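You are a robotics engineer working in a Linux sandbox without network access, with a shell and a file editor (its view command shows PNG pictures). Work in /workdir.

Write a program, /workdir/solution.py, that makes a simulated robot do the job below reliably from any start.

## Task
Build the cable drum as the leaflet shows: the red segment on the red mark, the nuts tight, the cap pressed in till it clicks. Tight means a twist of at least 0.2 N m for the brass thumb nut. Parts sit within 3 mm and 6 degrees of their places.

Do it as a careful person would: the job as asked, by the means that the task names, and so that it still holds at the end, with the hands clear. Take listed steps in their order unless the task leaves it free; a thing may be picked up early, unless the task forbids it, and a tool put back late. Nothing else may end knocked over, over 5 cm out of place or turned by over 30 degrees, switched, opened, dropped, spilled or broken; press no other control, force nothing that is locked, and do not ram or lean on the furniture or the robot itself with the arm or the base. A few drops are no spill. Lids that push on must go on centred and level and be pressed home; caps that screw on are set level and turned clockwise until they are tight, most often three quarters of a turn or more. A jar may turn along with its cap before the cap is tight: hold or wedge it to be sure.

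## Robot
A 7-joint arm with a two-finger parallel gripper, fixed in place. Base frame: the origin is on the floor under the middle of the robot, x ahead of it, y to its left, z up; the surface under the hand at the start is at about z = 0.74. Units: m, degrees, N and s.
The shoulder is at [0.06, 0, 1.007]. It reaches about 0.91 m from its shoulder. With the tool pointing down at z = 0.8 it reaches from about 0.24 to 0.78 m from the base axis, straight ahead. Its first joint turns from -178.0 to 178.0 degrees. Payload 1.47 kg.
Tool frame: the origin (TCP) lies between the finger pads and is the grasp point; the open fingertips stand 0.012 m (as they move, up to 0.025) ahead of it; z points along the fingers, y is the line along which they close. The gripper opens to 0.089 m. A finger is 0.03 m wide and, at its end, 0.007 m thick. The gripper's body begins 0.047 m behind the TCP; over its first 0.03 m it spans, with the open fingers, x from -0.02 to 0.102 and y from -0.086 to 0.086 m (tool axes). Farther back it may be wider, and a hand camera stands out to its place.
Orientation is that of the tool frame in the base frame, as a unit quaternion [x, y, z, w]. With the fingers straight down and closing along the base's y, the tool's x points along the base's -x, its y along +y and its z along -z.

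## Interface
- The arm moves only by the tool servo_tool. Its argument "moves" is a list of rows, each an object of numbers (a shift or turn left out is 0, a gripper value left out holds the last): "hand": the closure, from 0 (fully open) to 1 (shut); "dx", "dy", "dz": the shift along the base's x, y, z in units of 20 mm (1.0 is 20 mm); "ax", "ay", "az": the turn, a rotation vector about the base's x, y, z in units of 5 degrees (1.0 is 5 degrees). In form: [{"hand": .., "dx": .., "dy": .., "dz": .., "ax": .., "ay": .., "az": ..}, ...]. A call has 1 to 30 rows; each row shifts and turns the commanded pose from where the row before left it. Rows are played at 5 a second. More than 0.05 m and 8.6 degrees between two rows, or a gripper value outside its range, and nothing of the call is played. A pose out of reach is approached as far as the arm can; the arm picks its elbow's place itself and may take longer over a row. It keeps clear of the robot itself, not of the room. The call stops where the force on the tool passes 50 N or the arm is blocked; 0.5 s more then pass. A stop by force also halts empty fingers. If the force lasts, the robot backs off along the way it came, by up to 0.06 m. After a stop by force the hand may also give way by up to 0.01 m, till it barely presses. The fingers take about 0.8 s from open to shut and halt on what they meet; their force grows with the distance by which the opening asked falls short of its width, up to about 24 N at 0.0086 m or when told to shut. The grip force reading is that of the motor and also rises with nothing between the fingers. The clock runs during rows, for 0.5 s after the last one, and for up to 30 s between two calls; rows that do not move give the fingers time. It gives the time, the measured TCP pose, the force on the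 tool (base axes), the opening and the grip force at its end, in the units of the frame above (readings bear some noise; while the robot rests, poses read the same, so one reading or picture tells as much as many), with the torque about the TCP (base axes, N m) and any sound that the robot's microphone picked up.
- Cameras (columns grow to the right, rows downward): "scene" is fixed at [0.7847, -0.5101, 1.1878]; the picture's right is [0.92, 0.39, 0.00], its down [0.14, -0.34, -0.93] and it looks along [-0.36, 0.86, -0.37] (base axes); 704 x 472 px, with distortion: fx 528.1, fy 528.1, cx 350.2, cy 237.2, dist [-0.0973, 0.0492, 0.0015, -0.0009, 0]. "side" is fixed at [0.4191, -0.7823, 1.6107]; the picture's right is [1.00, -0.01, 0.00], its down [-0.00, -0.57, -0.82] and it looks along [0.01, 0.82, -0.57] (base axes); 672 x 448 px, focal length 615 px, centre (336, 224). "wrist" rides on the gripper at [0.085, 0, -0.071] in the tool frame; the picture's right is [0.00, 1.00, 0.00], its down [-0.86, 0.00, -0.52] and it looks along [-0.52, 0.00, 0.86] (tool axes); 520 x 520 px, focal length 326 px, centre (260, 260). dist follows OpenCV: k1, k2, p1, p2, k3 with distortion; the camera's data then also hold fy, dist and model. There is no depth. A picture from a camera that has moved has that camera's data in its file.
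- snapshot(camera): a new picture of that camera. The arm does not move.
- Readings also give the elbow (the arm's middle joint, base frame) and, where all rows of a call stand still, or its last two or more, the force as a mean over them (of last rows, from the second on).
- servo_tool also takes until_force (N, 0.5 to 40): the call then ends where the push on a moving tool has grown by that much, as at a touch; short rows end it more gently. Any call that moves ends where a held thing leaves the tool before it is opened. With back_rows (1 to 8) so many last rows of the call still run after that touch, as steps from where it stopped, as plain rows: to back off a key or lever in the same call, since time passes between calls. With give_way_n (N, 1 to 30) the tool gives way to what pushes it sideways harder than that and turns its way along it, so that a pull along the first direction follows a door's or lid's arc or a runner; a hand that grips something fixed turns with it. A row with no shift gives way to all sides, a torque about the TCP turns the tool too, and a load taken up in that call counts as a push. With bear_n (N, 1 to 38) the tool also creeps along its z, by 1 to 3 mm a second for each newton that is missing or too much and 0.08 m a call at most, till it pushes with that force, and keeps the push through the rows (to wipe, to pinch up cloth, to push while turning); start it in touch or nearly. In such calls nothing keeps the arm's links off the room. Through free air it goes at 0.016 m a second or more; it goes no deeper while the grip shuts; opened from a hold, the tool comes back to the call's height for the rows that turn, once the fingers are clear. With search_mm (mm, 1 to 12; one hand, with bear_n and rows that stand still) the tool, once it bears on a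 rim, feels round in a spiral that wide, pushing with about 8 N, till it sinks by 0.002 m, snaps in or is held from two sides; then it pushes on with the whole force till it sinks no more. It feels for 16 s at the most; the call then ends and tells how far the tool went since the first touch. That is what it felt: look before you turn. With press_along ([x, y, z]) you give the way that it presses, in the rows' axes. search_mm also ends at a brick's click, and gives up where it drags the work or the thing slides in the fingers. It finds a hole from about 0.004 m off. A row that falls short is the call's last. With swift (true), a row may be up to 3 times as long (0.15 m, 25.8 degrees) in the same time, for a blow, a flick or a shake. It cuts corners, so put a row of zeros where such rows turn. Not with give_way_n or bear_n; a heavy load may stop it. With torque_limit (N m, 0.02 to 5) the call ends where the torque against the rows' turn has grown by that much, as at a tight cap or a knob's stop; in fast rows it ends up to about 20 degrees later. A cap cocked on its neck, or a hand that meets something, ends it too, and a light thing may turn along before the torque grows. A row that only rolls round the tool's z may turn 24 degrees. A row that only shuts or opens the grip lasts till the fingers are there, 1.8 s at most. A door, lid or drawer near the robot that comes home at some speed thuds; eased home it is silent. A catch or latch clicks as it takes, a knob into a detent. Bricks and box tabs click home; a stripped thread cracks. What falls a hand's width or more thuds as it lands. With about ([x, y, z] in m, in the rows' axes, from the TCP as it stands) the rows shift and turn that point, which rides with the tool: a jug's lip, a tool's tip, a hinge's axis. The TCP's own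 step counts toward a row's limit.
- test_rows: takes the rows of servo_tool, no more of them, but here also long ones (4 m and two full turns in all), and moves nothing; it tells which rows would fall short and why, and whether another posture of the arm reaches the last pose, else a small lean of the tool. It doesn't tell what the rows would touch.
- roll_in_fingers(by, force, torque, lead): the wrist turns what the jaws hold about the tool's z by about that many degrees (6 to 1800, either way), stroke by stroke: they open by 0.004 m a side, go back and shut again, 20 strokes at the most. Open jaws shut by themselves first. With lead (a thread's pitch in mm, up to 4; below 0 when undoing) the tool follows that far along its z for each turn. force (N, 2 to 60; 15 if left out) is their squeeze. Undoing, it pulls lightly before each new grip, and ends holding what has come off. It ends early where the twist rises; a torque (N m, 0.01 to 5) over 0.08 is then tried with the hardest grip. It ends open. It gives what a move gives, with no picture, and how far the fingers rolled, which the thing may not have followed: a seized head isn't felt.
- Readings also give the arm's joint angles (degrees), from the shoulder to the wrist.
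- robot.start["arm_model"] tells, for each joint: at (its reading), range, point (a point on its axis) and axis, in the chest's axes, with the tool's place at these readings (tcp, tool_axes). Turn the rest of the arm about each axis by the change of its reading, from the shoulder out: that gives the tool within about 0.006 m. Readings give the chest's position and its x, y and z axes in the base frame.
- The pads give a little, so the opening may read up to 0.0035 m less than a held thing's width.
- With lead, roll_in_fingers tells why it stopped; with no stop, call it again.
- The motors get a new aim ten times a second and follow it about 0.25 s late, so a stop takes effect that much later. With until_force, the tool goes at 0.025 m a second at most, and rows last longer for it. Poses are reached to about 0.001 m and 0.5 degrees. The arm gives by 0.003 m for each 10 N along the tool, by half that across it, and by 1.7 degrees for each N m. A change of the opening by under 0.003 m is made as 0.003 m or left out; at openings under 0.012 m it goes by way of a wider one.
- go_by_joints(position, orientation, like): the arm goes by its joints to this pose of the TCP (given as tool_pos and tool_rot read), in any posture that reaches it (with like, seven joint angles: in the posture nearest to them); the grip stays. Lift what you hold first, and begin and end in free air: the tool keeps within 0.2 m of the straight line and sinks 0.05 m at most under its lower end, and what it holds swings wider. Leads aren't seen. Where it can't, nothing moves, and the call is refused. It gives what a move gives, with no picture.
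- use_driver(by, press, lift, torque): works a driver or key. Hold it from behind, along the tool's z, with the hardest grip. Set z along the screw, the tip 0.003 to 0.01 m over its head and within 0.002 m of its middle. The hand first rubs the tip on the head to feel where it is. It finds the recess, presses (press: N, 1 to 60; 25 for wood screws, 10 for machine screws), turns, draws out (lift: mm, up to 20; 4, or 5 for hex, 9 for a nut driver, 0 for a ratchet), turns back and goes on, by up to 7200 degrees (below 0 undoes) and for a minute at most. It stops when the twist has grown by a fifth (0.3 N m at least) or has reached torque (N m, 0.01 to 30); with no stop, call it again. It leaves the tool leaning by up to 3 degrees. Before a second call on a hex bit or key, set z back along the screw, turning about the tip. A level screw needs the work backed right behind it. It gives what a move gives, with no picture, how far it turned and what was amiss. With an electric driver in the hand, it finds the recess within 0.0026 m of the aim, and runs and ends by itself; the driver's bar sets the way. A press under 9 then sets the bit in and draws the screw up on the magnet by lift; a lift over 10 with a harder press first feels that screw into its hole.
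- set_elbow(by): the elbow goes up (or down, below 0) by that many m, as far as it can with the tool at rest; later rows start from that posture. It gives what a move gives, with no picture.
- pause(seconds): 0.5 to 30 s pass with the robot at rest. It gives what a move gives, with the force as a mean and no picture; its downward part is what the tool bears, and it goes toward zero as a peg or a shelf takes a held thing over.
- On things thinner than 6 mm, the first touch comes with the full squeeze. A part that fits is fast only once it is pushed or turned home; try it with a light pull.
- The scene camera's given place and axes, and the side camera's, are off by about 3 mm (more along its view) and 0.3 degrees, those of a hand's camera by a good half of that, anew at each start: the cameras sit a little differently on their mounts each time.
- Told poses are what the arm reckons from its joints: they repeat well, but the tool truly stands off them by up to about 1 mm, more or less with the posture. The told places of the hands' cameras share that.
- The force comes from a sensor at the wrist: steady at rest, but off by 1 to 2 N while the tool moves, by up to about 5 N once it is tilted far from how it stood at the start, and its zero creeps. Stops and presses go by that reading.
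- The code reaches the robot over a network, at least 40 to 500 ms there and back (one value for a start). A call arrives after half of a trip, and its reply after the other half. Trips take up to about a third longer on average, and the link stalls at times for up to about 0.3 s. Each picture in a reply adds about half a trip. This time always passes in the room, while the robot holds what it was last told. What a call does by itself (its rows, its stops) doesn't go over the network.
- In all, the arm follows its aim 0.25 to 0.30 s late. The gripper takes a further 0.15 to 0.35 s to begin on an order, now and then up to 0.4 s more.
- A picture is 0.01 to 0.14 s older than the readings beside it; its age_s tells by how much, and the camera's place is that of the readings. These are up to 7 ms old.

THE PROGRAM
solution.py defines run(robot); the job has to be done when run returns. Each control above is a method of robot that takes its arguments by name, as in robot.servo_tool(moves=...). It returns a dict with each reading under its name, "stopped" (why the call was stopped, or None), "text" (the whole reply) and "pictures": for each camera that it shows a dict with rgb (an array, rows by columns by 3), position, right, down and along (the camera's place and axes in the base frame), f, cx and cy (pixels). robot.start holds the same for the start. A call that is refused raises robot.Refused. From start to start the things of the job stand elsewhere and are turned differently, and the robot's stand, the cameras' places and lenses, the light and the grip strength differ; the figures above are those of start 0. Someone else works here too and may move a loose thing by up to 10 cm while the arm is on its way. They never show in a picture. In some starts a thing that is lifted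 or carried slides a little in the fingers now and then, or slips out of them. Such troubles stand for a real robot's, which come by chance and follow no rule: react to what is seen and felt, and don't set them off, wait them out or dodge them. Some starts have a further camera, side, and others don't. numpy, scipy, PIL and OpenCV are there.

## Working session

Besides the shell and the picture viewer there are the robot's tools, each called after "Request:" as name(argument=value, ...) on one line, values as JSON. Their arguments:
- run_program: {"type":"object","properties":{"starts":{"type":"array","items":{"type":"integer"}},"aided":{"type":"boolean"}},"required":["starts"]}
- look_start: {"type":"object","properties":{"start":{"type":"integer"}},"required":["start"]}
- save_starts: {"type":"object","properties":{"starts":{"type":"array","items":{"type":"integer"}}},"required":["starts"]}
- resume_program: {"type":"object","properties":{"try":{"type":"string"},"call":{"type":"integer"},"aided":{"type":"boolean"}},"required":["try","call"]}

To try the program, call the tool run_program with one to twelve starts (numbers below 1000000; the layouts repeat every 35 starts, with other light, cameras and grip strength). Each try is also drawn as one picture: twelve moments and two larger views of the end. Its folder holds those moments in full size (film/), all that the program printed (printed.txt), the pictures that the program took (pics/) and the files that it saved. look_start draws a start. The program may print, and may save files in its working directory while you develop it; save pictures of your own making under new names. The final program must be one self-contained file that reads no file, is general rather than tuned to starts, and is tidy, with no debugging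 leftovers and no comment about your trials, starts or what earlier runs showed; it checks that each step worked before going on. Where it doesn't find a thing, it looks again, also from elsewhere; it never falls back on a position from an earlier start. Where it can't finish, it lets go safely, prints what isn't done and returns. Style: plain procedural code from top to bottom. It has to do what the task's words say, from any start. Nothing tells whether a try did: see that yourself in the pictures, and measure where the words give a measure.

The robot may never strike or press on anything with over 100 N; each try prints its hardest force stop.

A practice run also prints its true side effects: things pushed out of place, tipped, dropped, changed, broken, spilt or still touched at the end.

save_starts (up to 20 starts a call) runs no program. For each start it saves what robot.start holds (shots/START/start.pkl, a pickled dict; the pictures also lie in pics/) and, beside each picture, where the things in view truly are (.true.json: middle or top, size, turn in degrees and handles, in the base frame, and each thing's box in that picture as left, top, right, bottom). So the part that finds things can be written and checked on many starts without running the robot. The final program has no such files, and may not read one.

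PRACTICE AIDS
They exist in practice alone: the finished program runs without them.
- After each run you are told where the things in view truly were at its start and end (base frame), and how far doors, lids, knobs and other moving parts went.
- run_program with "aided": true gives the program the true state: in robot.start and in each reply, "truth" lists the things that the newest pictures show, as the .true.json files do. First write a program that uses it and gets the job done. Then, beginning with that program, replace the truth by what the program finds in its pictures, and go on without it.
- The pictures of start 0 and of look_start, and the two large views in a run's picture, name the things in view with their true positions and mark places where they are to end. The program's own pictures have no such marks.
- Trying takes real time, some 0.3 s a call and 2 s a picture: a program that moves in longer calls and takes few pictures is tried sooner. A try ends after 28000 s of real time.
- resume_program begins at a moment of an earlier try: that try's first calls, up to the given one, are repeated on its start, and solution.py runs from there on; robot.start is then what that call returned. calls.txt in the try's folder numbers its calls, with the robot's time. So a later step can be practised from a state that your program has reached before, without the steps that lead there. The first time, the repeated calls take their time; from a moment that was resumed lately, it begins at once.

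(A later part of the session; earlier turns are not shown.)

```bash
cd /workdir && cat src/60_grasps.py src/70_handling.py
```

```text
# ---------------------------------------------------------------- planning grasps

SEGMENT_SKIN = skin(MODELS["white"]["solids"][0], 0.003)


def symmetries(kind):
    """The turns that leave a part as it is."""
    spins = [about(Z, angle) for angle in range(0, 360, 15)] if kind in ROUND else [np.eye(3)]
    flips = [np.eye(3), about(Y, 180)] if kind in (*SEGMENTS, "sleeve") else [np.eye(3)]
    return np.array([pose(rotation=spin @ flip) for flip in flips for spin in spins])


def squared_up(kind, frame):
    """The same pose of a round part, spun so that its x axis is level."""
    axis = frame[:3, 2]
    if kind not in ROUND or abs(axis[2]) > 0.999:
        return frame
    level = unit(np.cross(Z, axis))
    return pose(frame[:3, 3], np.c_[level, np.cross(axis, level), axis])


def make_hold(frame, width, tilt, aside, depth, cost):
    """Fingers that close along a frame's y on its origin, which lies aside of their middle and behind their tips."""
    tool = frame @ pose(rotation=tool_rotation(0, tilt)) @ pose((-aside, 0, depth - fingertip(width)))
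    return {"tool": tool, "width": width, "tilt": tilt, "cost": cost, "tip": np.eye(4), "gaps": (0.016, 0.008)}


def skewed(hold, frame, axis, degrees):
    """The hold for fingers that come askew and wide open, so that closing them turns a segment about an axis of a frame."""
    rise = frame[:3, 2] * 0.012 * norm(np.cross(axis, Z)) * abs(np.sin(np.radians(degrees)))
    tip = shifted(frame @ pose(rotation=about(axis, degrees)) @ inverse(frame), rise)
    x, y, z = apply(inverse(tip @ hold["tool"]), SEGMENT_SKIN).T
    gap = round(2 * abs(y[(abs(x) < 0.016) & (z < 0.026)]).max(initial=0.012) - hold["width"], 3)
    cost = hold["cost"] + 3 + abs(degrees) / 5
    if rise.any():
        # The higher finger has to reach well down its side of the segment, or it would slide over the top.
        across = apply(inverse(frame), SEGMENT_SKIN)[:, 1]
        bite = fingertip(hold["width"]) - max(z[(abs(x) < 0.01) & (side * across > 0.009)].min(initial=1) for side in (-1, 1))
        cost += max(0.009 - bite, 0) * 600 if bite > 0.0045 else np.inf
    return dict(hold, tip=tip, gaps=(gap + 0.012, gap + 0.007), cost=cost)


def round_holds(width, low, high, tilts):
    """Holds across a cylinder, rated by how much of its length the pads touch."""
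    holds, heights = [], np.arange(low, high, 0.0005)
    for tilt in tilts:
        asides = (0,) if tilt % 180 == 0 else (-0.01, -0.005, 0, 0.005, 0.01)
        for aside, depth in itertools.product(asides, np.arange(-0.008, 0.0081, 0.002)):
            hold = make_hold(pose((0, 0, (low + high) / 2)), width, tilt, aside, depth, 0)
            x, _, z = apply(inverse(hold["tool"]), heights[:, None] * Z).T
            touch = ((abs(x) < 0.015) & (z < fingertip(width))).sum() * 0.0005
            if touch >= 0.0055:
                untouched = max(min(0.016, high - low) - touch, 0)
                holds.append(dict(hold, cost=untouched * 120 + abs(aside) * 30 + abs(depth - 0.004) * 20))
    return holds


def end_holds(length, middle):
    """Holds of a round part by its two end faces."""
    frame = pose((0, 0, middle), np.c_[Y, Z, X])
    return [make_hold(frame, length, 0, aside, depth, 1.5 - depth * 100 + abs(aside) * 60)
            for aside in (0, -0.005, 0.005, -0.01, 0.01) for depth in (-0.002, 0.002, 0.005)]


def shank_holds():
    """Holds of the pin by the end of its shank, with its head clear of the fingers."""
    head = spheres_on(MODELS["pin"]["solids"][-2:], 0.003, 0)[:, :3]
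    return [dict(hold, cost=hold["cost"] + 2) for hold in round_holds(0.006, -0.0335, -0.0215, range(-170, 180, 20))
            if min(distance(solid, head).min() for solid in placed(finger_solids(0.006), hold["tool"])) > 0.002]


def segment_holds():
    """Holds across the rim of a segment, and across its flat faces for one that lies on its side."""
    holds, skews = [], (-32, -25, -18, -10, 10, 18, 25, 32)
    for angle, side, tilt in itertools.product((0, -7, 7, -14, 14), (0, 180), (0, -7, 7, -15, 15, -25, 25, 38)):
        frame = pose((0, -RIM_RADIUS, 0), about(Z, angle)) @ pose((0, RIM_RADIUS - 0.0008, 0), about(Z, side))
        upper_half = (-0.0023 - 0.015 * abs(np.sin(np.radians(tilt)))) / np.cos(np.radians(tilt))
        for depth in (0.005, 0, -0.004, upper_half):
            cost = abs(angle) / 16 + abs(tilt) / 30 + (0.005 - depth) * 100 + 2 * (depth < -0.005)
            hold = make_hold(frame, 0.0236, tilt, 0, depth, cost)
            holds.append(hold)
            if angle == 0 and depth >= 0:
                holds += [skewed(hold, frame, X, skew) for skew in skews]
            if abs(angle) != 7 and abs(tilt) > 20 and depth in (0, upper_half):
                holds += [skewed(hold, frame, Z, skew) for skew in skews]
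    for angle, over, tilt, depth in itertools.product((0, -18, 18), (-90, 90), (0, -15, 15, -30, 30, 45), (0.005, 0.001, -0.003)):
        frame = pose(polar(RIM_RADIUS - 0.001, 90 + angle) - Y * RIM_RADIUS, about(X, over))
        hold = make_hold(frame, 0.024, tilt, 0, depth, 1 + abs(angle) / 12 + abs(tilt) / 40 + (0.005 - depth) * 80)
        holds += [hold] + [skewed(hold, frame, axis, skew) for skew in skews for axis in ((X,) if angle else (X, Z))]
    return [hold for hold in holds if np.isfinite(hold["cost"])]


def cheek_holds():
    """Holds of the cheek by its boss."""
    holds = []
    for spin, tilt in itertools.product(range(0, 360, 15), (0, -8, 8, -15, 15)):
        depth = 0.0055 - 0.015 * abs(np.sin(np.radians(tilt)))
        holds.append(make_hold(pose((0, 0, 0.0075), about(Z, spin)), 0.0456, tilt, 0, depth, abs(tilt) / 12))
    return holds


HOLDS = {
    "red": segment_holds(),
    "white": segment_holds(),
    "sleeve": round_holds(0.016, -0.012, 0.012, range(-90, 91, 10)) + end_holds(0.024, 0),
    "nut": round_holds(0.0254, -0.002, 0.008, range(-180, 180, 10)) + end_holds(0.016, 0),
    "pin": round_holds(0.018, -0.0075, 0.0075, range(-180, 180, 10)) + shank_holds() + end_holds(0.041, -0.013),
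    "cap": round_holds(0.032, -0.005, 0.005, range(-180, 180, 10)) + end_holds(0.02, -0.005),
    "cheek": cheek_holds(),
}
RELEASE_GAP = 0.007


def hand_corners(opening):
    """A few outermost points of the hand, for a first quick test of room."""
    corners = np.vstack([skin(solid, 1) for solid in finger_solids(opening)[:4] + finger_solids(opening)[-2:] + HAND_BODY])
    return np.c_[corners, np.full(len(corners), 0.0005)]


def rough_costs(job, tools, width, solids):
    """A first cost of many tool poses: the arm's strain and the lean of the hand, infinite where it cannot be."""
    cost = np.where(tools[:, 2, 2] < -0.3, 1 + tools[:, 2, 2] + 2 * tools[:, 2, 1] ** 2 + shunning(job, tools), np.inf)
    usable = np.flatnonzero(np.isfinite(cost))
    for first in range(0, len(usable), 2000):
        batch = usable[first:first + 2000]
        batch = batch[clearance(tools[batch], hand_corners(width + RELEASE_GAP), np.zeros((len(batch), 0, 3)), solids) >= 0]
        free = cost[batch]
        cost[usable[first:first + 2000]] = np.inf
        if len(batch):
            cost[batch] = free + strain(*solve_arm(job, tools[batch])[:2])
    return cost


def approach_pose(tool):
    """The pose drawn back along the fingers."""
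    return tool @ pose((0, 0, -0.04))


def hand_cost(job, tool, width, gap, solids):
    """The cost of coming to a pose with open fingers, closing them there, and going up with a load, or the reverse."""
    way = [tool, tool @ pose((0, 0, -0.015)), approach_pose(tool)]
    opened = rate_poses(job, way, hand_spheres(width + gap), solids).max()
    if np.isinf(opened):
        return opened
    way_up = [tool, shifted(tool, Z * 0.015), shifted(tool, Z * 0.035)]
    return max(opened, rate_poses(job, way_up, hand_spheres(width), solids).max())


def best_of(job, tools, costs, width, gaps, solids, count=6):
    """Of tool poses with rough costs, the cheapest that passes the full test, as (cost, index, gap)."""
    best = (np.inf, None, None)
    for index in np.argsort(costs)[:count]:
        for rank, gap in enumerate(gaps):
            cost = costs[index] + 0.5 * rank
            if cost < best[0]:
                cost += hand_cost(job, tools[index], width, gap, solids)
            if cost < best[0]:
                best = (cost, index, gap)
    return best


def plan_move(job, part, goals, holds):
    """The best way to take a part and bring it to one of the goals, given as (pose, cost); None if there is none."""
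    kind, solids = part["kind"], obstacles(job, part)
    sources, (targets, target_costs) = squared_up(kind, part["pose"]) @ symmetries(kind), map(np.array, zip(*goals))
    options, plans = [], []
    for width in {hold["width"] for hold in holds}:
        group = [hold for hold in holds if hold["width"] == width]
        tools = np.array([sources @ hold["tip"] @ hold["tool"] for hold in group])
        options += zip(group, tools, rough_costs(job, tools.reshape(-1, 4, 4), width, solids).reshape(len(group), -1))
    for hold, tools, costs in sorted(options, key=lambda option: option[0]["cost"] + option[2].min()):
        if hold["cost"] + costs.min() >= min([plan["cost"] - 0.3 for plan in plans], default=np.inf):
            break
        place_costs = target_costs + rough_costs(job, targets @ hold["tool"], hold["width"], solids)
        if hold["cost"] + costs.min() + place_costs.min() >= min([plan["cost"] - 0.3 for plan in plans], default=np.inf):
            continue
        pick_cost, source, gap = best_of(job, tools, costs, hold["width"], hold["gaps"], solids)
        if np.isfinite(pick_cost):
            place_cost, target, _ = best_of(job, targets @ hold["tool"], place_costs, hold["width"], (RELEASE_GAP,), solids)
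            if np.isfinite(place_cost):
                plans.append({"cost": hold["cost"] + pick_cost + place_cost, "hold": hold, "gap": gap,
                              "source": sources[source], "target": targets[target]})
    return min(plans, key=lambda plan: plan["cost"], default=None)


def plan_placing(job, goals):
    """The best of the goals for the part as it sits in the hand, as the part's pose; None if there is none."""
    solids, width = obstacles(job), round(job["reading"]["opening"], 3)
    targets, costs = map(np.array, zip(*goals))
    tools = targets @ inverse(job["grip"])
    costs = costs + rough_costs(job, tools, width, solids)
    costs += [angle_between(tool[:3, 0], tool_pose(job)[:3, 0]) / 400 for tool in tools]
    cost, index, _ = best_of(job, tools, costs, width, (RELEASE_GAP,), solids, 60)
    return targets[index] if np.isfinite(cost) else None


def free_spots(job, part, room):
    """A few places on the board or the table with room around them, within easy reach and away from the edge."""
    cells = CELLS[::4, ::4].reshape(-1, 3)
    points = apply(job["kit"], cells)
    board, table = (flat_distance("box", solid[1], *(cells - solid[3][:3, 3])[:, :2].T) for solid in (BOARD, TABLE))
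    points[:, 2] = job["kit"][2, 3] + np.where(board < 0, 0, TABLE_TOP)
    standing = [solid for solid in obstacles(job, part) if solid[1] not in (BOARD[1], TABLE[1])]
    space = np.min([distance(solid, points + Z * 0.012) for solid in standing], 0)
    reach = norm((points - job["arm"]["shoulder"])[:, :2], axis=1)
    cost = abs(reach - 0.48) * 6 + np.maximum(room + 0.04 - space, 0) * 30 + norm(points - part["pose"][:3, 3], axis=1)
    cost += np.maximum(TABLE_FRONT + 0.13 - cells[:, 1], 0) * 15
    cost[(space < room) | (abs(board) < room * 0.7) | (table > -room - 0.015)] = np.inf
    spots = []
    while len(spots) < 4 and np.isfinite(cost.min()):
        spots.append((points[cost.argmin()], cost.min() * 0.3))
        cost[norm(points - spots[-1][0], axis=1) < 0.07] = np.inf
    return spots


# For each kind, the tilts at which it may be let go, as (tilt it settles at, tilts), the most useful attitude first.
RESTS = {"red": [(0, (0,)), (0, (30, 40))], "white": [(0, (0,)), (0, (30, 40))], "cheek": [(0, (0,))],
         "sleeve": [(0, (0, 15)), (90, (90, 70))], "nut": [(0, (0, 12, 24)), (90, (90, 102, 55))],
         "cap": [(0, (0, 12, 24)), (90, (80, 100))], "pin": [(90, (90, 75, 105, 60, 120))]}


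def resting_goals(job, part, settled, tilts):
    """Goals that set a part down at free spots, or let it go just over them; a lying part points away from the robot."""
    kind, goals = part["kind"], []
    if kind == "cheek":
        return [(job["kit"] @ CHEEK_REST @ pose(rotation=about(Z, yaw)), 0) for yaw in range(0, 360, 30)]
    for spot, cost in free_spots(job, part, 0.055 if kind in SEGMENTS else 0.035):
        inward = (job["arm"]["shoulder"] - spot) * [1, 1, 0]
        for yaw, tilt in itertools.product(range(0, 360, 20), {side * tilt for tilt in tilts for side in (-1, 1)}):
            rotation = about(Z, yaw) @ about(X if kind in SEGMENTS else Y, tilt)
            awkward = abs(abs(tilt) - settled) / 20 + (angle_between(rotation[:, 2] * [1, 1, 0], inward) / 90 if settled else 0)
            lowest = (MODELS[kind]["edges"][:, :3] @ rotation[2]).min()
            goals += [(pose(spot + Z * (gap - lowest), rotation), cost + awkward + gap * 250) for gap in (0, 0.003, 0.007)]
    return goals


def plan_aside(job, part):
    """The best way to lay a part down elsewhere, upright or a step nearer to that, with the goals that it chose from."""
    best = (np.inf, None, None)
    for rank, rest in enumerate(RESTS[part["kind"]]):
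        goals = resting_goals(job, part, *rest)
        plan = plan_move(job, part, goals, HOLDS[part["kind"]]) if best[0] > 4 * rank + 1 else None
        if plan: log(" aside plan", (round(float(plan["cost"]), 2), show_hold(plan["hold"]), where(job, plan["target"])))  #D
        if plan and plan["cost"] + 4 * rank < best[0]:
            best = (plan["cost"] + 4 * rank, plan, goals)
    return best[1:]


# ---------------------------------------------------------------- taking and setting down

# Where in the kit frame to look next for a cheek that is not where it was seen last.
CHEEK_SPOTS = [(0.255, 0), (0.13, -0.1), (0.255, 0), (0.42, 0), (0.35, -0.13), (0, 0), (-0.2, -0.05), (-0.4, -0.03)]


def look_around(job, target, away, without=None):
    """Two views of a point: from above, and from the side."""
    outward = unit((target - job["arm"]["shoulder"]) * [1, 1, 0])
    set_hand(job, OPEN)
    return (look(job, target, away, Z, outward, without)
            + look(job, target, away, unit(Z + 0.7 * np.cross(outward, Z)), about(Z, -50) @ outward, without))


def inspect(job, part):
    """Looks closely at a loose part and what lies around it; tells whether it is there, with its pose renewed."""
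    kind, blockers = part["kind"], obstacles(job, part)
    away = {"cheek": 0.29, "red": 0.19, "white": 0.19}.get(kind, 0.15)
    views = look_around(job, part["pose"][:3, 3], away, None if kind == "cheek" else part)
    if part["tries"] >= 2:
        views += look(job, part["pose"][:3, 3], away, unit(Z + polar(0.8, 130 * part["tries"])))
    if not views:
        return False
    if kind == "cheek":
        score, frame = search_cheek(job, views, part["pose"], blockers)
    else:
        score, frame = search_part(job, views, kind, part["pose"], blockers, LIFTS)
        for guess in [frame @ pose(X * along) for along in ((0, -0.024, 0.024) if kind in SEGMENTS else (0,))]:
            if score < GOOD_FIT and norm((guess - part["pose"])[:2, 3]) > 0.006:
                other = search_part(job, views, kind, guess, blockers, LIFTS)
                score, frame = other if other[0] > score else (score, frame)
    if kind in SEGMENTS and abs(frame[2, 2]) < 0.5 and score > FAIR_FIT:
        for side in (-1, 1):
            views += look(job, frame[:3, 3], away, unit(Z + side * frame[:3, 2]), None, part)
        frame = either_way_up(job, views, kind, frame, blockers)
    log(" inspect", kind, [v["n"] for v in views], round(score, 2), where(job, frame), "moved", mm(frame[:3, 3] - part["pose"][:3, 3]), off(kind, frame))  #D
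    as_expected = kind != "cheek" and norm((frame - part["pose"])[:2, 3]) < 0.015
    there = score > (FAIR_FIT if as_expected else GOOD_FIT) and (kind == "cheek" or not overlaps(job, kind, frame, part))
    if there:
        part["pose"], part["sure"] = frame, score > GOOD_FIT
    elif kind == "cheek":
        part["pose"] = job["kit"] @ pose((*CHEEK_SPOTS[int(part["tries"]) % len(CHEEK_SPOTS)], 0.013))
    else:
        doubt(job, part)
    keep_track(job, views)
    return there and any(other is part for other in job["parts"])


def take(job, part, plan):
    """Grips a part as planned, after a last look at it, and lifts it; tells whether it is in the hand."""
    kind, hold, blockers = part["kind"], plan["hold"], obstacles(job, part)
    set_hand(job, hold["width"] + plan["gap"])
    if not travel(job, approach_pose(plan["source"] @ hold["tip"] @ hold["tool"])):
        return False
    view = take_view(job)
    frame = fit([view], MODELS[kind], plan["source"], blockers, (5, 3, 2), (0.0005, 0.0005, 0.001, 0.002, 0.002, 0.01))
    score = edge_quality([view], MODELS[kind], frame, blockers)
    log(" last look", view["n"], round(score, 2), mm(difference(frame, plan["source"])), off(kind, plan["source"]))  #D
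    if score < (0.25 if kind in ROUND else 0.4):
        if not part["sure"]:
            doubt(job, part)
        elif part["tries"] >= 2:
            job["shunned"].append(frame @ hold["tip"] @ hold["tool"])
        return False
    frame = frame @ hold["tip"]
    goal = frame @ hold["tool"]
    arrived = glide(job, goal @ pose((0, 0, -0.004)), 0.004, 0, until_force=6) and glide(job, goal, 0.002, 1, until_force=6)
    if not arrived and norm(difference(goal, tool_pose(job))[:3]) > 0.003:
        log(" blocked", mm(difference(goal, tool_pose(job))))  #D
        glide(job, approach_pose(goal))
        job["shunned"].append(goal)
        return False
    set_hand(job, 0)
    log(" gripped", job["reading"]["opening"], mm(difference(goal, tool_pose(job))), job["reading"]["wrist_force"])  #D
    job["held"], job["grip"], job["slipped"] = part, inverse(tool_pose(job)) @ frame, False
    job["grip"][1, 3] = inverse(hold["tool"])[1, 3]
    if not -0.003 < job["reading"]["opening"] - hold["width"] < hold["gaps"][1] - 0.005:
        let_go(job, max(job["reading"]["opening"], hold["width"]))
        job["shunned"].append(goal)
        return False
    glide(job, shifted(tool_pose(job), Z * (0.035 if frame[2, 3] > job["kit"][2, 3] + 0.003 else 0.02)), 0.012)
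    if not has_dropped(job):
        leave_edge(job)
    log(" lifted", where(job, frame), "to", where(job, tool_pose(job) @ job["grip"]))  #D
    return not has_dropped(job)


def let_go(job, width):
    """Opens the fingers a little and draws them back."""
    job["held"]["pose"], job["held"] = tool_pose(job) @ job["grip"], None
    set_hand(job, width + RELEASE_GAP)
    glide(job, approach_pose(tool_pose(job)), 0.008)


def recover_dropped(job):
    """Searches for the part that has left the fingers, first where it fell."""
    log(" DROPPED", where(job, tool_pose(job)))  #D
    part, job["held"] = job["held"], None
    print(f"The {NAMES[part['kind']]} slipped out of the fingers and is searched for.")
    spot = np.r_[(tool_pose(job) @ job["grip"])[:2, 3], job["kit"][2, 3] + 0.02]
    part["pose"] = pose(spot)
    if part["kind"] != "cheek":
        forget(job, part)
    glide(job, raised(job, tool_pose(job), 0.18))
    if part["kind"] == "cheek":
        inspect(job, part)
    else:
        keep_track(job, look_around(job, spot, 0.26))


def measure_grip(job, view, slid=False):
    """Renews where the part sits between the fingers, where it may have slid; tells whether that was found."""
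    kind, blockers, tool = job["held"]["kind"], obstacles(job), view["tool"]
    shape, expected, axes = MODELS[kind], view["tool"] @ job["grip"], view["tool"][:3, :3]
    frame = fit([view], shape, expected, blockers, (5, 3, 2, 2), (0.0007, 0.001, 0.0007, 0.005, 0.01, 0.005), axes)
    score = edge_quality([view], shape, frame, blockers)
    log("  grip", view["n"], round(score, 2), mm(difference(inverse(tool) @ frame, job["grip"])), off(kind, expected, axes))  #D
    slid = slid or norm((frame - expected)[:3, 3]) > 0.0015
    if slid or score < 0.6:
        best, places = 0 if slid else score + 0.05, expected[:3, 3] + SQUARE[:, [0, 2, 1]] @ axes.T * 0.01
        swung = [about(axes[:, 1], angle) @ expected[:3, :3] for angle in range(-28, 29, 4)]
        ranked = rank_poses(job, [view], kind, [(rotation, places) for rotation in swung])
        twisted = [expected @ pose(rotation=about(Z, angle)) for angle in (range(-9, 10, 3) if kind in SEGMENTS else (0,))]
        for other in twisted + rank_poses(job, [view], kind, [(other[:3, :3], places) for other in twisted])[:3] + ranked[:4]:
            other = fit([view], shape, other, blockers, (8, 5, 3, 2, 2, 2), (0.004, 0.001, 0.004, 0.01, 0.02, 0.02), axes)
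            slide, other_score = difference(other, expected), edge_quality([view], shape, other, blockers)
            merit = other_score - 10 * norm(slide[:3]) - (0.9 if kind in ROUND else 0.35) * norm(slide[3:])
            if merit > best:
                best, score, frame, slid = merit, other_score, other, True
        if slid: log("  slid", view["n"], round(score, 2), mm(difference(inverse(tool) @ frame, job["grip"])), off(kind, frame, axes))  #D
    found = score > (0.15 if kind == "pin" else 0.25)
    if found:
        job["grip"] = inverse(tool) @ frame
    return found


def tool_for(job, target):
    """The tool pose that puts the held part at a pose, leaving a round part's spin as it falls."""
    if job["held"]["kind"] in ROUND:
        held = tool_pose(job) @ job["grip"]
        target = pose(target[:3, 3], swing(held[:3, 2], target[:3, 2]) @ held[:3, :3])
    return target @ inverse(job["grip"])


def carry(job, goals, level=0.0, exact=False):
    """Brings the held part over the best goal, at least to a level, and measures its grip; gives that goal and the view."""
    for _ in range(3):
        target = plan_placing(job, goals)
        if target is None:
            log("  carry failed", target is None)  #D
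            break
        above = shifted(target, Z * max(level - target[2, 3], 0.015))
        if not travel(job, above @ inverse(job["grip"])) or has_dropped(job):
            log("  carry failed", target is None)  #D
            break
        view, before = take_view(job), job["grip"]
        if not measure_grip(job, view) and exact:
            break
        change = difference(job["grip"], before)
        if norm(change[:3]) < 0.003 and norm(change[3:]) < 0.06:
            return target, view
    return None, None


def set_down(job, goals):
    """Carries the held part to one of the places of rest and leaves it there; tells whether it got there."""
    target, _ = carry(job, goals)
    if target is None:
        return False
    glide(job, tool_for(job, target), 0.003, 1, until_force=5)
    if not has_dropped(job):
        let_go(job, job["reading"]["opening"])
    return not job["held"]


def move_aside(job, part):
    """Brings a part that cannot be built in as it lies to a free spot; tells whether it got there."""
    plan, goals = plan_aside(job, part)
    return plan is not None and take(job, part, plan) and set_down(job, goals)


def empty_hand(job):
    """Leaves the hand empty after a step that went wrong, with every part's place known."""
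    for rest in RESTS[job["held"]["kind"]] if job["held"] else []:
        if job["held"] and not has_dropped(job):
            set_down(job, resting_goals(job, job["held"], *rest))
    if job["held"] and not has_dropped(job):
        glide(job, shifted(tool_pose(job), -Z * 0.25), 0.004, until_force=5)
    if has_dropped(job):
        recover_dropped(job)
    elif job["held"]:
        let_go(job, job["reading"]["opening"])
```

```bash
cd /workdir && cat src/80_job.py src/01_debug.py dev/lib.py
```

```text
# ---------------------------------------------------------------- building

# The leaflet's steps in their order, each with the pose of its part in the kit frame.
SEATS = ([("red", pose(polar(RIM_RADIUS, RED_SLOT, RIM_TOP - 0.012), about(Z, RED_SLOT - 90)))]
         + [("white", pose(polar(RIM_RADIUS, slot, RIM_TOP - 0.012), about(Z, slot - 90))) for slot in WHITE_SLOTS]
         + [("sleeve", pose(stud + Z * (RIM_TOP - 0.012))) for stud in STUDS] + [("cheek", pose(Z * CHEEK_TOP))]
         + [("nut", pose(stud + Z * (CHEEK_TOP + 0.008))) for stud in STUDS[::-1]]
         + [("pin", pose(ANCHOR + Z * (CHEEK_TOP + 0.0075))), ("cap", pose(Z * (TUBE_TOP + 0.005)))])
# How far over its seat a part meets what it goes onto, and how far over it the part may be let go.
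ENTRY = {"red": 0.024, "white": 0.024, "sleeve": 0.046, "cheek": 0.0305, "nut": 0.017, "pin": 0.026, "cap": 0.01}
STAYS_PROUD = {"sleeve": 0.028, "nut": 0.011, "pin": 0.016, "cap": 0.004}
TAPS = MM * np.array([(0, 0), (-1.2, 0), (1.2, 0), (-2.4, 0), (2.4, 0), (-0.6, 1.2), (-0.6, -1.2)])
PITCH, TIGHT, NUT_OPENING, SIDE_GIVE = 0.00125, 0.2, 0.034, 0.00015


def the_cheek(job):
    return next(part for part in job["parts"] if part["kind"] == "cheek")


def built_solids(job, without=None):
    """The solids of the parts that are built in, but one."""
    built = [part for part in job["parts"] if part["built"] and part is not without]
    return [solid for part in built for solid in placed(MODELS[part["kind"]]["solids"], part["pose"])]


def follow_drum(job):
    """Measures the drum anew, in case the board has been pushed."""
    views, covers = look_around(job, apply(job["kit"], Z * RIM_TOP), 0.24), built_solids(job)
    if not views:
        return
    frame = fit(views, HUB, job["kit"], covers, (14, 10, 7, 5, 3, 2), (0.01, 0.01, 1e-5, 1e-5, 1e-5, 0.1))
    log(" drum", mm(difference(frame, job["kit"])), edge_quality(views, HUB, frame, covers), edge_quality(views, HUB, job["kit"], covers))  #D
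    if edge_quality(views, HUB, frame, covers) > edge_quality(views, HUB, job["kit"], covers) + 0.1:
        for part in job["parts"]:
            part["pose"] = frame @ inverse(job["kit"]) @ part["pose"] if part["built"] else part["pose"]
        job["kit"] = frame


def anchor_seat(job, seat):
    """The pin's seat, midway between the segment's hole and that of the cheek, which turns a little with the nuts."""
    cheek, views = the_cheek(job), look_around(job, seat[:3, 3], 0.16)
    if views:
        slack = (0.002, 0.002, 0.0002, 1e-4, 1e-4, 0.03)
        cheek["pose"] = fit(views, MODELS["cheek"], cheek["pose"], obstacles(job, cheek), (6, 4, 3, 2), slack)
    log("anchor", where(job, cheek["pose"]), mm((apply(cheek["pose"], ANCHOR) - seat[:3, 3]) @ job["kit"][:3, :3]))  #D
    return shifted(seat, (apply(cheek["pose"], ANCHOR) - seat[:3, 3]) * [0.5, 0.5, 0])


def sighted(job, view, target):
    """The target as this view of the drum shows it, which takes out the arm's own error at this posture."""
    own = the_cheek(job) if job["held"]["kind"] == "pin" else None
    shape, frame = (MODELS["cheek"], own["pose"]) if own else (HUB, job["kit"])
    covers = built_solids(job, own) + placed(MODELS[job["held"]["kind"]]["solids"], view["tool"] @ job["grip"])
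    return fit([view], shape, frame, covers, (4, 3, 2), (0.0003, 0.0003, 0.00005, 1e-4, 1e-4, 0.001)) @ inverse(frame) @ target


def tap_in(job, goal, taps, allowed):
    """Lowers the tool to a goal, and a little aside of it each time the part lands on a rim; tells whether it got down."""
    side, top = unit(goal[:3, 1] * [1, 1, 0]), tool_pose(job)[2, 3] - goal[2, 3]
    for ahead, aside in taps:
        aim = shifted(goal, np.cross(Z, side) * ahead + side * aside)
        glide(job, shifted(aim, Z * top), 0.004, 0)
        follow(job, [shifted(aim, Z * height) for height in np.linspace(top, -0.002, int(top / 0.0025) + 3)], 1, until_force=8)
        height = tool_pose(job)[2, 3] - goal[2, 3]
        log("  lowered", mm(difference(tool_pose(job), goal)), job["reading"]["wrist_force"])  #D
        if has_dropped(job) or height < allowed:
            return not has_dropped(job)
        top = min(top, height + 0.004)
    return False


def lower_in(job, seat, target, view):
    """Lowers the held part onto its pins, stud or hole, aiming anew when it does not go in; tells whether it went in."""
    allowed, start = max(0.003, STAYS_PROUD.get(job["held"]["kind"], 0) - (target - seat)[2, 3]), tool_pose(job)[2, 3]
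    for attempt, count in enumerate((1, 3, len(TAPS), len(TAPS))):
        goal = tool_for(job, sighted(job, view, target))
        if tap_in(job, goal, TAPS[:count], allowed):
            return True
        if has_dropped(job):
            break
        glide(job, shifted(goal, Z * (start - goal[2, 3])), 0.006)
        view = take_view(job)
        if has_dropped(job) or not measure_grip(job, view, slid=attempt == 2):
            break
    return False


def shows_seated(job, views, part, seat):
    """Whether the views show a part in its seat."""
    if not views:
        return False
    shape, blockers = MODELS[part["kind"]], obstacles(job, part)
    frame = fit(views, shape, seat, blockers, (4, 3, 2), (0.001, 0.001, 0.0003, 0.005, 0.005, 0.01))
    score = edge_quality(views, shape, frame, blockers)
    log("  seated", [view["n"] for view in views], round(score, 2), mm(difference(frame, seat)), off(part["kind"], seat))  #D
    return score > 0.3 and norm((frame - seat)[:3, 3]) < 0.002


def seat_goals(kind, seat):
    """The seat, and places part of the way down from which a sleeve, the pin, or a segment held leaning drops home."""
    if kind in SEGMENTS:
        pivot = np.array((0, -0.004, -0.012))
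        return [(seat, 0)] + [(seat @ pose(pivot + Z * 0.007, about(X, lean)) @ pose(-pivot), 1 + lean ** 2 / 12)
                              for lean in (0, 2, 4, 6)]
    heights = {"sleeve": (0, 0.012, 0.024), "pin": (0, 0.006, 0.012)}.get(kind, (0,))
    spins = range(0, 360, 15) if kind in ROUND else (0,)
    return [(seat @ pose(Z * height, about(Z, spin)), height * 50) for height in heights for spin in spins]


def upright_at(job, fingertips, opening):
    """The tool pose that points straight down, turned as it is now, with the fingertips at a point."""
    axes = tool_pose(job)[:3, :3]
    return pose(fingertips + Z * fingertip(opening), swing(axes[:, 2], -Z) @ axes)


def roll_rows(degrees):
    """Rows that roll the upright tool clockwise and down along the thread, or back if the angle is below 0."""
    count = int(abs(degrees) / 23) + 1
    return [{"az": -degrees / count / 5, "dz": -max(degrees, 0) / count / 360 * PITCH / 0.02}] * count


def wind_back(job, fingertips, degrees):
    """Opens the fingers round the nut, centres them on it once the arm is free of load, and rolls the wrist back."""
    set_hand(job, NUT_OPENING)
    centring = rows_along(tool_pose(job), sweep(tool_pose(job), upright_at(job, fingertips, 0.0254), 0.004))
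    command(job, "servo_tool", moves=centring + roll_rows(-degrees) + [{}])


def twist_felt(job, fingertips):
    """Turns the nut on in small steps with the hardest grip; gives the greatest twist that the wrist felt."""
    wind_back(job, fingertips, 40)
    zero, twist = np.mean([command(job, "pause", seconds=0.5)["torque"][2] for _ in range(3)]), 0
    set_hand(job, 0)
    for _ in range(13):
        twist = max(twist, command(job, "servo_tool", moves=roll_rows(3))["torque"][2] - zero)
        if twist > 1.2 * TIGHT:
            break
    log("  twist", round(twist, 2), job["reading"]["grasp_force"])  #D
    return twist


def tighten(job, seat):
    """Runs a nut down its stud stroke by stroke, following its sideways pull, and twists it fast; tells whether it is tight."""
    fingertips, twists = np.r_[(tool_pose(job) @ job["grip"])[:2, 3], seat[2, 3] + 0.0022], []
    for stroke in range(17):
        wind_back(job, fingertips, max(job["reading"]["joint angles"][6] + 135, 0))
        reply = command(job, "servo_tool", moves=[{"hand": 1}] + roll_rows(270), torque_limit=0.12)
        fingertips[:2] += 0.6 * SIDE_GIVE * np.array(reply["wrist_force"][:2])
        if reply["stopped"] or stroke > 9:
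            twists.append(twist_felt(job, fingertips))
            if max(twists) > (1.2 if len(twists) < 4 else 1.04) * TIGHT:
                print(f"The nut is tight at {max(twists):.2f} N m.")
                return True
    return False


def press_down(job, point):
    """Pushes with the shut fingertips down to a point, as far as a gentle force takes them."""
    set_hand(job, 0)
    goal = upright_at(job, point, 0)
    if travel(job, shifted(goal, Z * 0.03)):
        glide(job, goal, 0.002, until_force=10)
        glide(job, shifted(goal, Z * 0.04), 0.008)
    set_hand(job, 0.05)


def press_cap(job, seat):
    """Presses the cap with the shut fingertips, harder each time, until it clicks; tells whether it did."""
    set_hand(job, 0)
    top = upright_at(job, seat[:3, 3] + Z * 0.005, 0)
    for options in ({"bear_n": 25}, {"bear_n": 38, "give_way_n": 4}, {"bear_n": 38}):
        glide(job, shifted(top, Z * 0.008), 0.008)
        glide(job, top, 0.003, until_force=4)
        command(job, "servo_tool", moves=[{}] * 15, **options)
        if job["clicked"]:
            break
    else:
        glide(job, shifted(top, -Z * 0.01), 0.002, 0, until_force=8)
    glide(job, shifted(top, Z * 0.04), 0.008)
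    set_hand(job, 0.05)
    return job["clicked"]


def is_seated(job, part, seat):
    """Whether a part is seen in its seat, from where the hand is or else on a closer look."""
    return shows_seated(job, [take_view(job)], part, seat) or shows_seated(job, look_around(job, seat[:3, 3], 0.16), part, seat)


def build_in(job, seat):
    """Carries the held part to its seat and puts it home; tells whether it is there."""
    part, kind = job["held"], job["held"]["kind"]
    job["clicked"] = False
    target, view = carry(job, seat_goals(kind, seat), seat[2, 3] + ENTRY[kind] + 0.005, exact=True)
    if target is None or not lower_in(job, seat, target, view):
        return False
    width = job["reading"]["opening"]
    fast = kind == "nut" and tighten(job, seat)
    let_go(job, width)
    fast = fast or (kind == "cap" and press_cap(job, seat))
    seated = is_seated(job, part, seat)
    if not seated and kind in (*SEGMENTS, "pin"):
        press_down(job, seat[:3, 3] + Z * MODELS[kind]["edges"][:, 2].max())
        seated = is_seated(job, part, seat)
    if fast or seated:
        part["pose"], part["built"] = seat, True
    if fast and not seated:
        job["amiss"].append(f"the {NAMES[kind]} is fast but was not seen in its seat")
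    if seated and not fast and kind in ("nut", "cap"):
        job["amiss"].append(f"the {NAMES[kind]} " + ("is not tight" if kind == "nut" else "has not clicked"))
    return part["built"]


def fitting_holds(kind):
    """The holds with which a part can be built in; those that bring the camera too low to see the seat cost more."""
    holds = [hold for hold in HOLDS[kind] if hold["tilt"] == 0 or kind not in ("nut", "cap")]
    return [dict(hold, cost=hold["cost"] + max(-hold["tilt"], 0) / 24) for hold in holds
            if abs(hold["tool"][2, 1]) < 0.1 and hold["width"] > 0.01 and np.allclose(hold["tip"], np.eye(4))]


def next_part(job, kind):
    """The loose part of a kind to try next: first one that lies on the drum, else the least tried; None if none is found."""
    for look_again in (False, True, True):
        if look_again:
            take_stock(job)
        loose = [part for part in job["parts"] if part["kind"] == kind and not part["built"]]
        if loose:
            return min(loose, key=lambda part: part["tries"] - 3 * (norm((part["pose"] - job["kit"])[:2, 3]) < 0.105))
    return None


def do_step(job, kind, place):
    """Builds in one part of a kind at its place in the kit; tells whether that worked."""
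    for _ in range(12):
        seat = anchor_seat(job, job["kit"] @ place) if kind == "pin" else job["kit"] @ place
        part = next_part(job, kind)
        if part is None:
            break
        part["tries"] += 1
        if not inspect(job, part):
            continue
        plan = plan_move(job, part, seat_goals(kind, seat), fitting_holds(kind))
        log(" plan", plan and (round(float(plan["cost"]), 2), show_hold(plan["hold"]), where(job, plan["target"] @ plan["hold"]["tool"])))  #D
        taken = plan is not None and take(job, part, plan)
        if taken and build_in(job, seat):
            return True
        if not plan and move_aside(job, part):
            part["tries"] -= 0.7
        elif not plan and not job["held"] and not part["sure"]:
            doubt(job, part)
        missed = taken and not has_dropped(job)
        empty_hand(job)
        if missed:
            print(f"The {NAMES[kind]} did not go in and was put down again.")
            follow_drum(job)
    return False


def measure_kit(job, far_views):
    """Guesses the kit's pose from far views and measures it from close by; tells whether the hub was there."""
    job["kit"], job["mount"] = guess_kit(far_views), np.eye(4)
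    job["leaflet"] = job["kit"] @ LEAFLET_PLACE
    job["parts"] = [{"kind": "cheek", "pose": job["kit"] @ CHEEK_REST, "built": False, "tries": 0}]
    hub, (right, back, _) = apply(job["kit"], Z * 0.04), job["kit"][:3, :3].T
    views = look(job, hub, 0.27, Z, back)
    if not views:
        return False
    job["kit"] = fit(views, LAYOUT, job["kit"], [], (20, 14, 8, 5, 3), (0.01, 0.01, 0.001, 1e-4, 1e-4, 0.1))
    for away, wish, heading in ((0.2, right + 1.5 * Z, right), (0.17, back + 3 * Z, back), (0.2, 1.5 * Z - right, -right)):
        views += look(job, hub, away, wish, heading)
    score = calibrate(job, views)
    log("kit", round(score, 2), job["kit"][:3, 3] * 1e3, mm(difference(job["mount"], np.eye(4))))  #D
    job["parts"][0]["pose"], job["leaflet"] = job["kit"] @ CHEEK_REST, find_leaflet(job, far_views + views)
    log("leaflet", where(job, job["leaflet"]))  #D
    measure_wood(job, views)
    return score > 0.5


def locate_kit(job):
    """Finds the kit, with further views from the hand's first place if need be; tells whether it was found."""
    views, first_place = [make_view(job, picture) for picture in job["robot"].start["pictures"].values()], tool_pose(job)
    for heading in (0, 60, 120):
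        if measure_kit(job, views):
            return True
        if travel(job, pose(first_place[:3, 3], tool_rotation(heading, 40))):
            views.append(take_view(job))
    return measure_kit(job, views)


def build(job):
    """Goes through the leaflet's steps, and stops at one that fails."""
    for index, (kind, place) in enumerate(SEATS):
        if index < sum(part["built"] for part in job["parts"]): continue  #D
        log("STEP", kind, round(time.process_time()))  #D
        if not do_step(job, kind, place):
            job["amiss"].append("still to be built in: " + ", ".join(NAMES[kind] for kind, _ in SEATS[index:]))
            return


def run(robot):
    """Finds the kit and its parts, builds the drum, and tells what is not done."""
    LOG["file"] = open("log.txt", "w")  #D
    start = robot.start
    job = {"robot": robot, "reading": start, "arm": arm_sizes(start),
           "mount": np.eye(4),  # how the wrist camera sits off its told pose
           "parts": [],  # every part found, with its kind and pose
           "held": None,  # the part in the hand; "grip" is its pose in the tool frame
           "decoys": [],  # finds that a closer look did not bear out
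           "shunned": [],  # tool poses at which something went wrong
           "rounds": 0,  # how often the bench has been looked over
           "clicked": False, "slipped": False, "amiss": []}
    job["camera_on_tool"] = inverse(tool_pose(job)) @ camera_pose(start["pictures"]["wrist"])
    if not locate_kit(job):
        print("Not done: the drum's hub was not found, so nothing is built.")
        return
    take_stock(job)
    build(job)
    glide(job, raised(job, tool_pose(job), 0.2))
    print("Not done: " + "; ".join(job["amiss"]) + "." if job["amiss"] else "The drum is built.")
import pickle, time  #D
np.set_printoptions(precision=2, suppress=True, linewidth=200)  #D
LOG = {"file": None, "views": 0, "t": 0}  #D
def log(*words):  #D
    if LOG["file"]: print(f"{LOG['t']:.0f}", *words, file=LOG["file"], flush=True)  #D
def mm(step): return "[" + " ".join(f"{x * 1e3:.1f}" for x in step[:3]) + (" | " + " ".join(f"{x:.1f}" for x in np.degrees(step[3:])) if len(step) > 3 else "") + "]"  #D
def where(job, frame):  #D
    f = inverse(job["kit"]) @ frame  #D
    return f"{mm(f[:3, 3])} tilt {angle_between(f[:3, 2], Z):.0f} yaw {np.degrees(np.arctan2(f[1, 0], f[0, 0])):.0f}"  #D
def log_call(job, name, arguments, r):  #D
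    LOG["t"] = r["t"]; LOG["calls"] = LOG.get("calls", 0) + 1  #D
    extra = {k: v for k, v in r.items() if k not in ("t", "tool_pos", "tool_rot", "wrist_force", "torque", "opening", "grasp_force", "joint angles", "elbow", "text", "pictures", "truth", "chest position", "chest axes", "mean force", "joints allow a turn about the tool's z of") and v is not None and not k.startswith("stopped in")}  #D
    options = {k: v for k, v in arguments.items() if k not in ("moves", "orientation", "position", "like", "until_force")}  #D
    if extra.get("stopped"): extra["stopped"] = extra["stopped"].replace("stopped in ", "").split("; the commanded")[0].replace("the force on the tool changed by as much as was asked", "touch")  #D
    if extra or options or name != "servo_tool": log("      call", LOG["calls"], name.replace("servo_tool", ""), options or "", "F", r["wrist_force"], extra)  #D
def keep_view(job, reply, view):  #D
    LOG["truth"] = reply.get("truth")  #D
    LOG["views"] += 1; LOG["calls"] = LOG.get("calls", 0) + 1; view["n"] = LOG["views"]  #D
    picture = dict(reply["pictures"]["wrist"]); picture["rgb"] = cv2.imencode(".png", picture["rgb"])[1]  #D
    state = {k: v for k, v in job.items() if k not in ("robot", "reading")}; state["reading"] = {k: v for k, v in job["reading"].items() if k not in ("pictures", "truth")}  #D
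    with open("views.pkl", "ab") as f: pickle.dump((picture, state, reply.get("truth")), f)  #D
def true_thing(kind, frame):  #D
    things = LOG.get("truth"); things = things["things"] if isinstance(things, dict) else things  #D
    points = MODELS[kind]["edges"][:, :3]; middle = apply(frame, (points.min(0) + points.max(0)) / 2)  #D
    return middle, min([t for t in things or [] if t["name"] == NAMES[kind]], key=lambda t: norm(middle - t["centre"]), default=None)  #D
def off(kind, frame, axes=np.eye(3)):  #D
    middle, t = true_thing(kind, frame)  #D
    if t is None: return ""  #D
    miss, tilt = (t["centre"] - middle - Z * 0.0003) @ axes, angle_between(frame[:3, 2], Z)  #D
    fold = (lambda a: min(a, 180 - a)) if kind in ("red", "white", "sleeve") else (lambda a: a)  #D
    return f"TRUTH {mm(miss)} tilt {t['tilt']} vs {tilt:.0f}" if norm(miss) > 0.0025 or abs(fold(tilt) - fold(t["tilt"])) > 3 else ""  #D
def show_hold(hold): return f"w{hold['width'] * 1e3:.0f} t{hold['tilt']} c{hold['cost']:.1f} g{hold['gaps'][0] * 1e3:.0f}" + (f" tip{np.degrees(turn_vector(hold['tip'][:3, :3])).round()}" if hold['tip'][:3, :3].trace() < 2.999 else "")  #D
import glob,sys,os,pickle,time
sys.path.insert(0,'/workdir/dev')
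for _f in sorted(glob.glob('/workdir/src/*.py')): exec(compile(open(_f).read(),_f,'exec'))
import data as DATA
np.set_printoptions(precision=3,suppress=True,linewidth=200)
B45=about(Z,-45)
KIND={'red rim segment':'red','white rim segment':'white','spacer sleeve':'sleeve','brass thumb nut':'nut','anchor pin':'pin','shaft cap':'cap','top drum cheek':'cheek'}
def things(t): return t['things'] if isinstance(t,dict) else t
def offline(s):
    "job and views from collected data"
    D=DATA.load(s); st=pickle.load(open(f'/workdir/shots/{s}/start.pkl','rb'))
    job=dict(robot=None,reading=st,arm=arm_sizes(st),parts=[],held=None,mount=np.eye(4))
    job['camera_on_tool']=inverse(tool_pose(job))@camera_pose(st['pictures']['wrist'])
    from truth import truth
    ch=[t for t in truth(s) if t['name']=='top drum cheek'][0]
    job['kit']=pose(np.r_[ch['centre'][:2],.7533]-B45@[.255,0,0],B45)
    V=[]; job['leaflet']=job['kit']@LEAFLET_PLACE
    for d in D:
        job['reading']=d['reading']; v=make_view(job,d['pic']); v['tag']=d['tag']; v['truth']=things(d['truth']); V.append(v)
    return job,V,st
def draw(view,items,margin=25,size=300,blockers=[]):
    "crop around the models, edges drawn"
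    P=[project(view,seen_edges(view,sh,fr,blockers)[0]) for sh,fr in items]
    c=project(view,np.array([fr[:3,3] for _,fr in items])); A=np.vstack(P+[c]); mid=(A.min(0)+A.max(0))/2; half=(A.max(0)-A.min(0)).max()/2+margin; k=size/(2*half)
    M=np.array([[k,0,size/2-k*mid[0]],[0,k,size/2-k*mid[1]]]); im=cv2.warpAffine(view['image'][...,::-1].astype(np.uint8),M,(size,size),flags=cv2.INTER_CUBIC)
    for p in np.vstack(P): 
        q=np.round(M@[*p,1]).astype(int)
        if (q>0).all() and (q<size-1).all(): im[q[1]-(size>250):q[1]+1,q[0]-(size>250):q[0]+1]=(0,255,0)
    return im
def sheet(ims,cols,name='a'):
    ims=list(ims)
    while len(ims)%cols: ims.append(ims[0]*0)
    cv2.imwrite(f'/workdir/view/{name}.png',np.vstack([np.hstack(ims[k:k+cols]) for k in range(0,len(ims),cols)]))
def saved(run):
    "views of a try: list of (job,view,truth); index n-1"
    out=[]; f=open(glob.glob(f'/workdir/runs/{run}')[0]+'/views.pkl','rb')
    while True:
        try: out.append(pickle.load(f))
        except EOFError: return out
def revive(entry):
    p,job,truth=entry; job.setdefault('leaflet',job['kit']@LEAFLET_PLACE); job.setdefault('rounds',0); job.setdefault('shunned',[]); job.setdefault('amiss',[]); job.setdefault('clicked',False); job.setdefault('slipped',False); LOG['truth']=truth; p=dict(p); p['rgb']=cv2.imdecode(p['rgb'],1); v=make_view(job,p); v['n']=0; v['truth']=truth and things(truth); return job,v
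```

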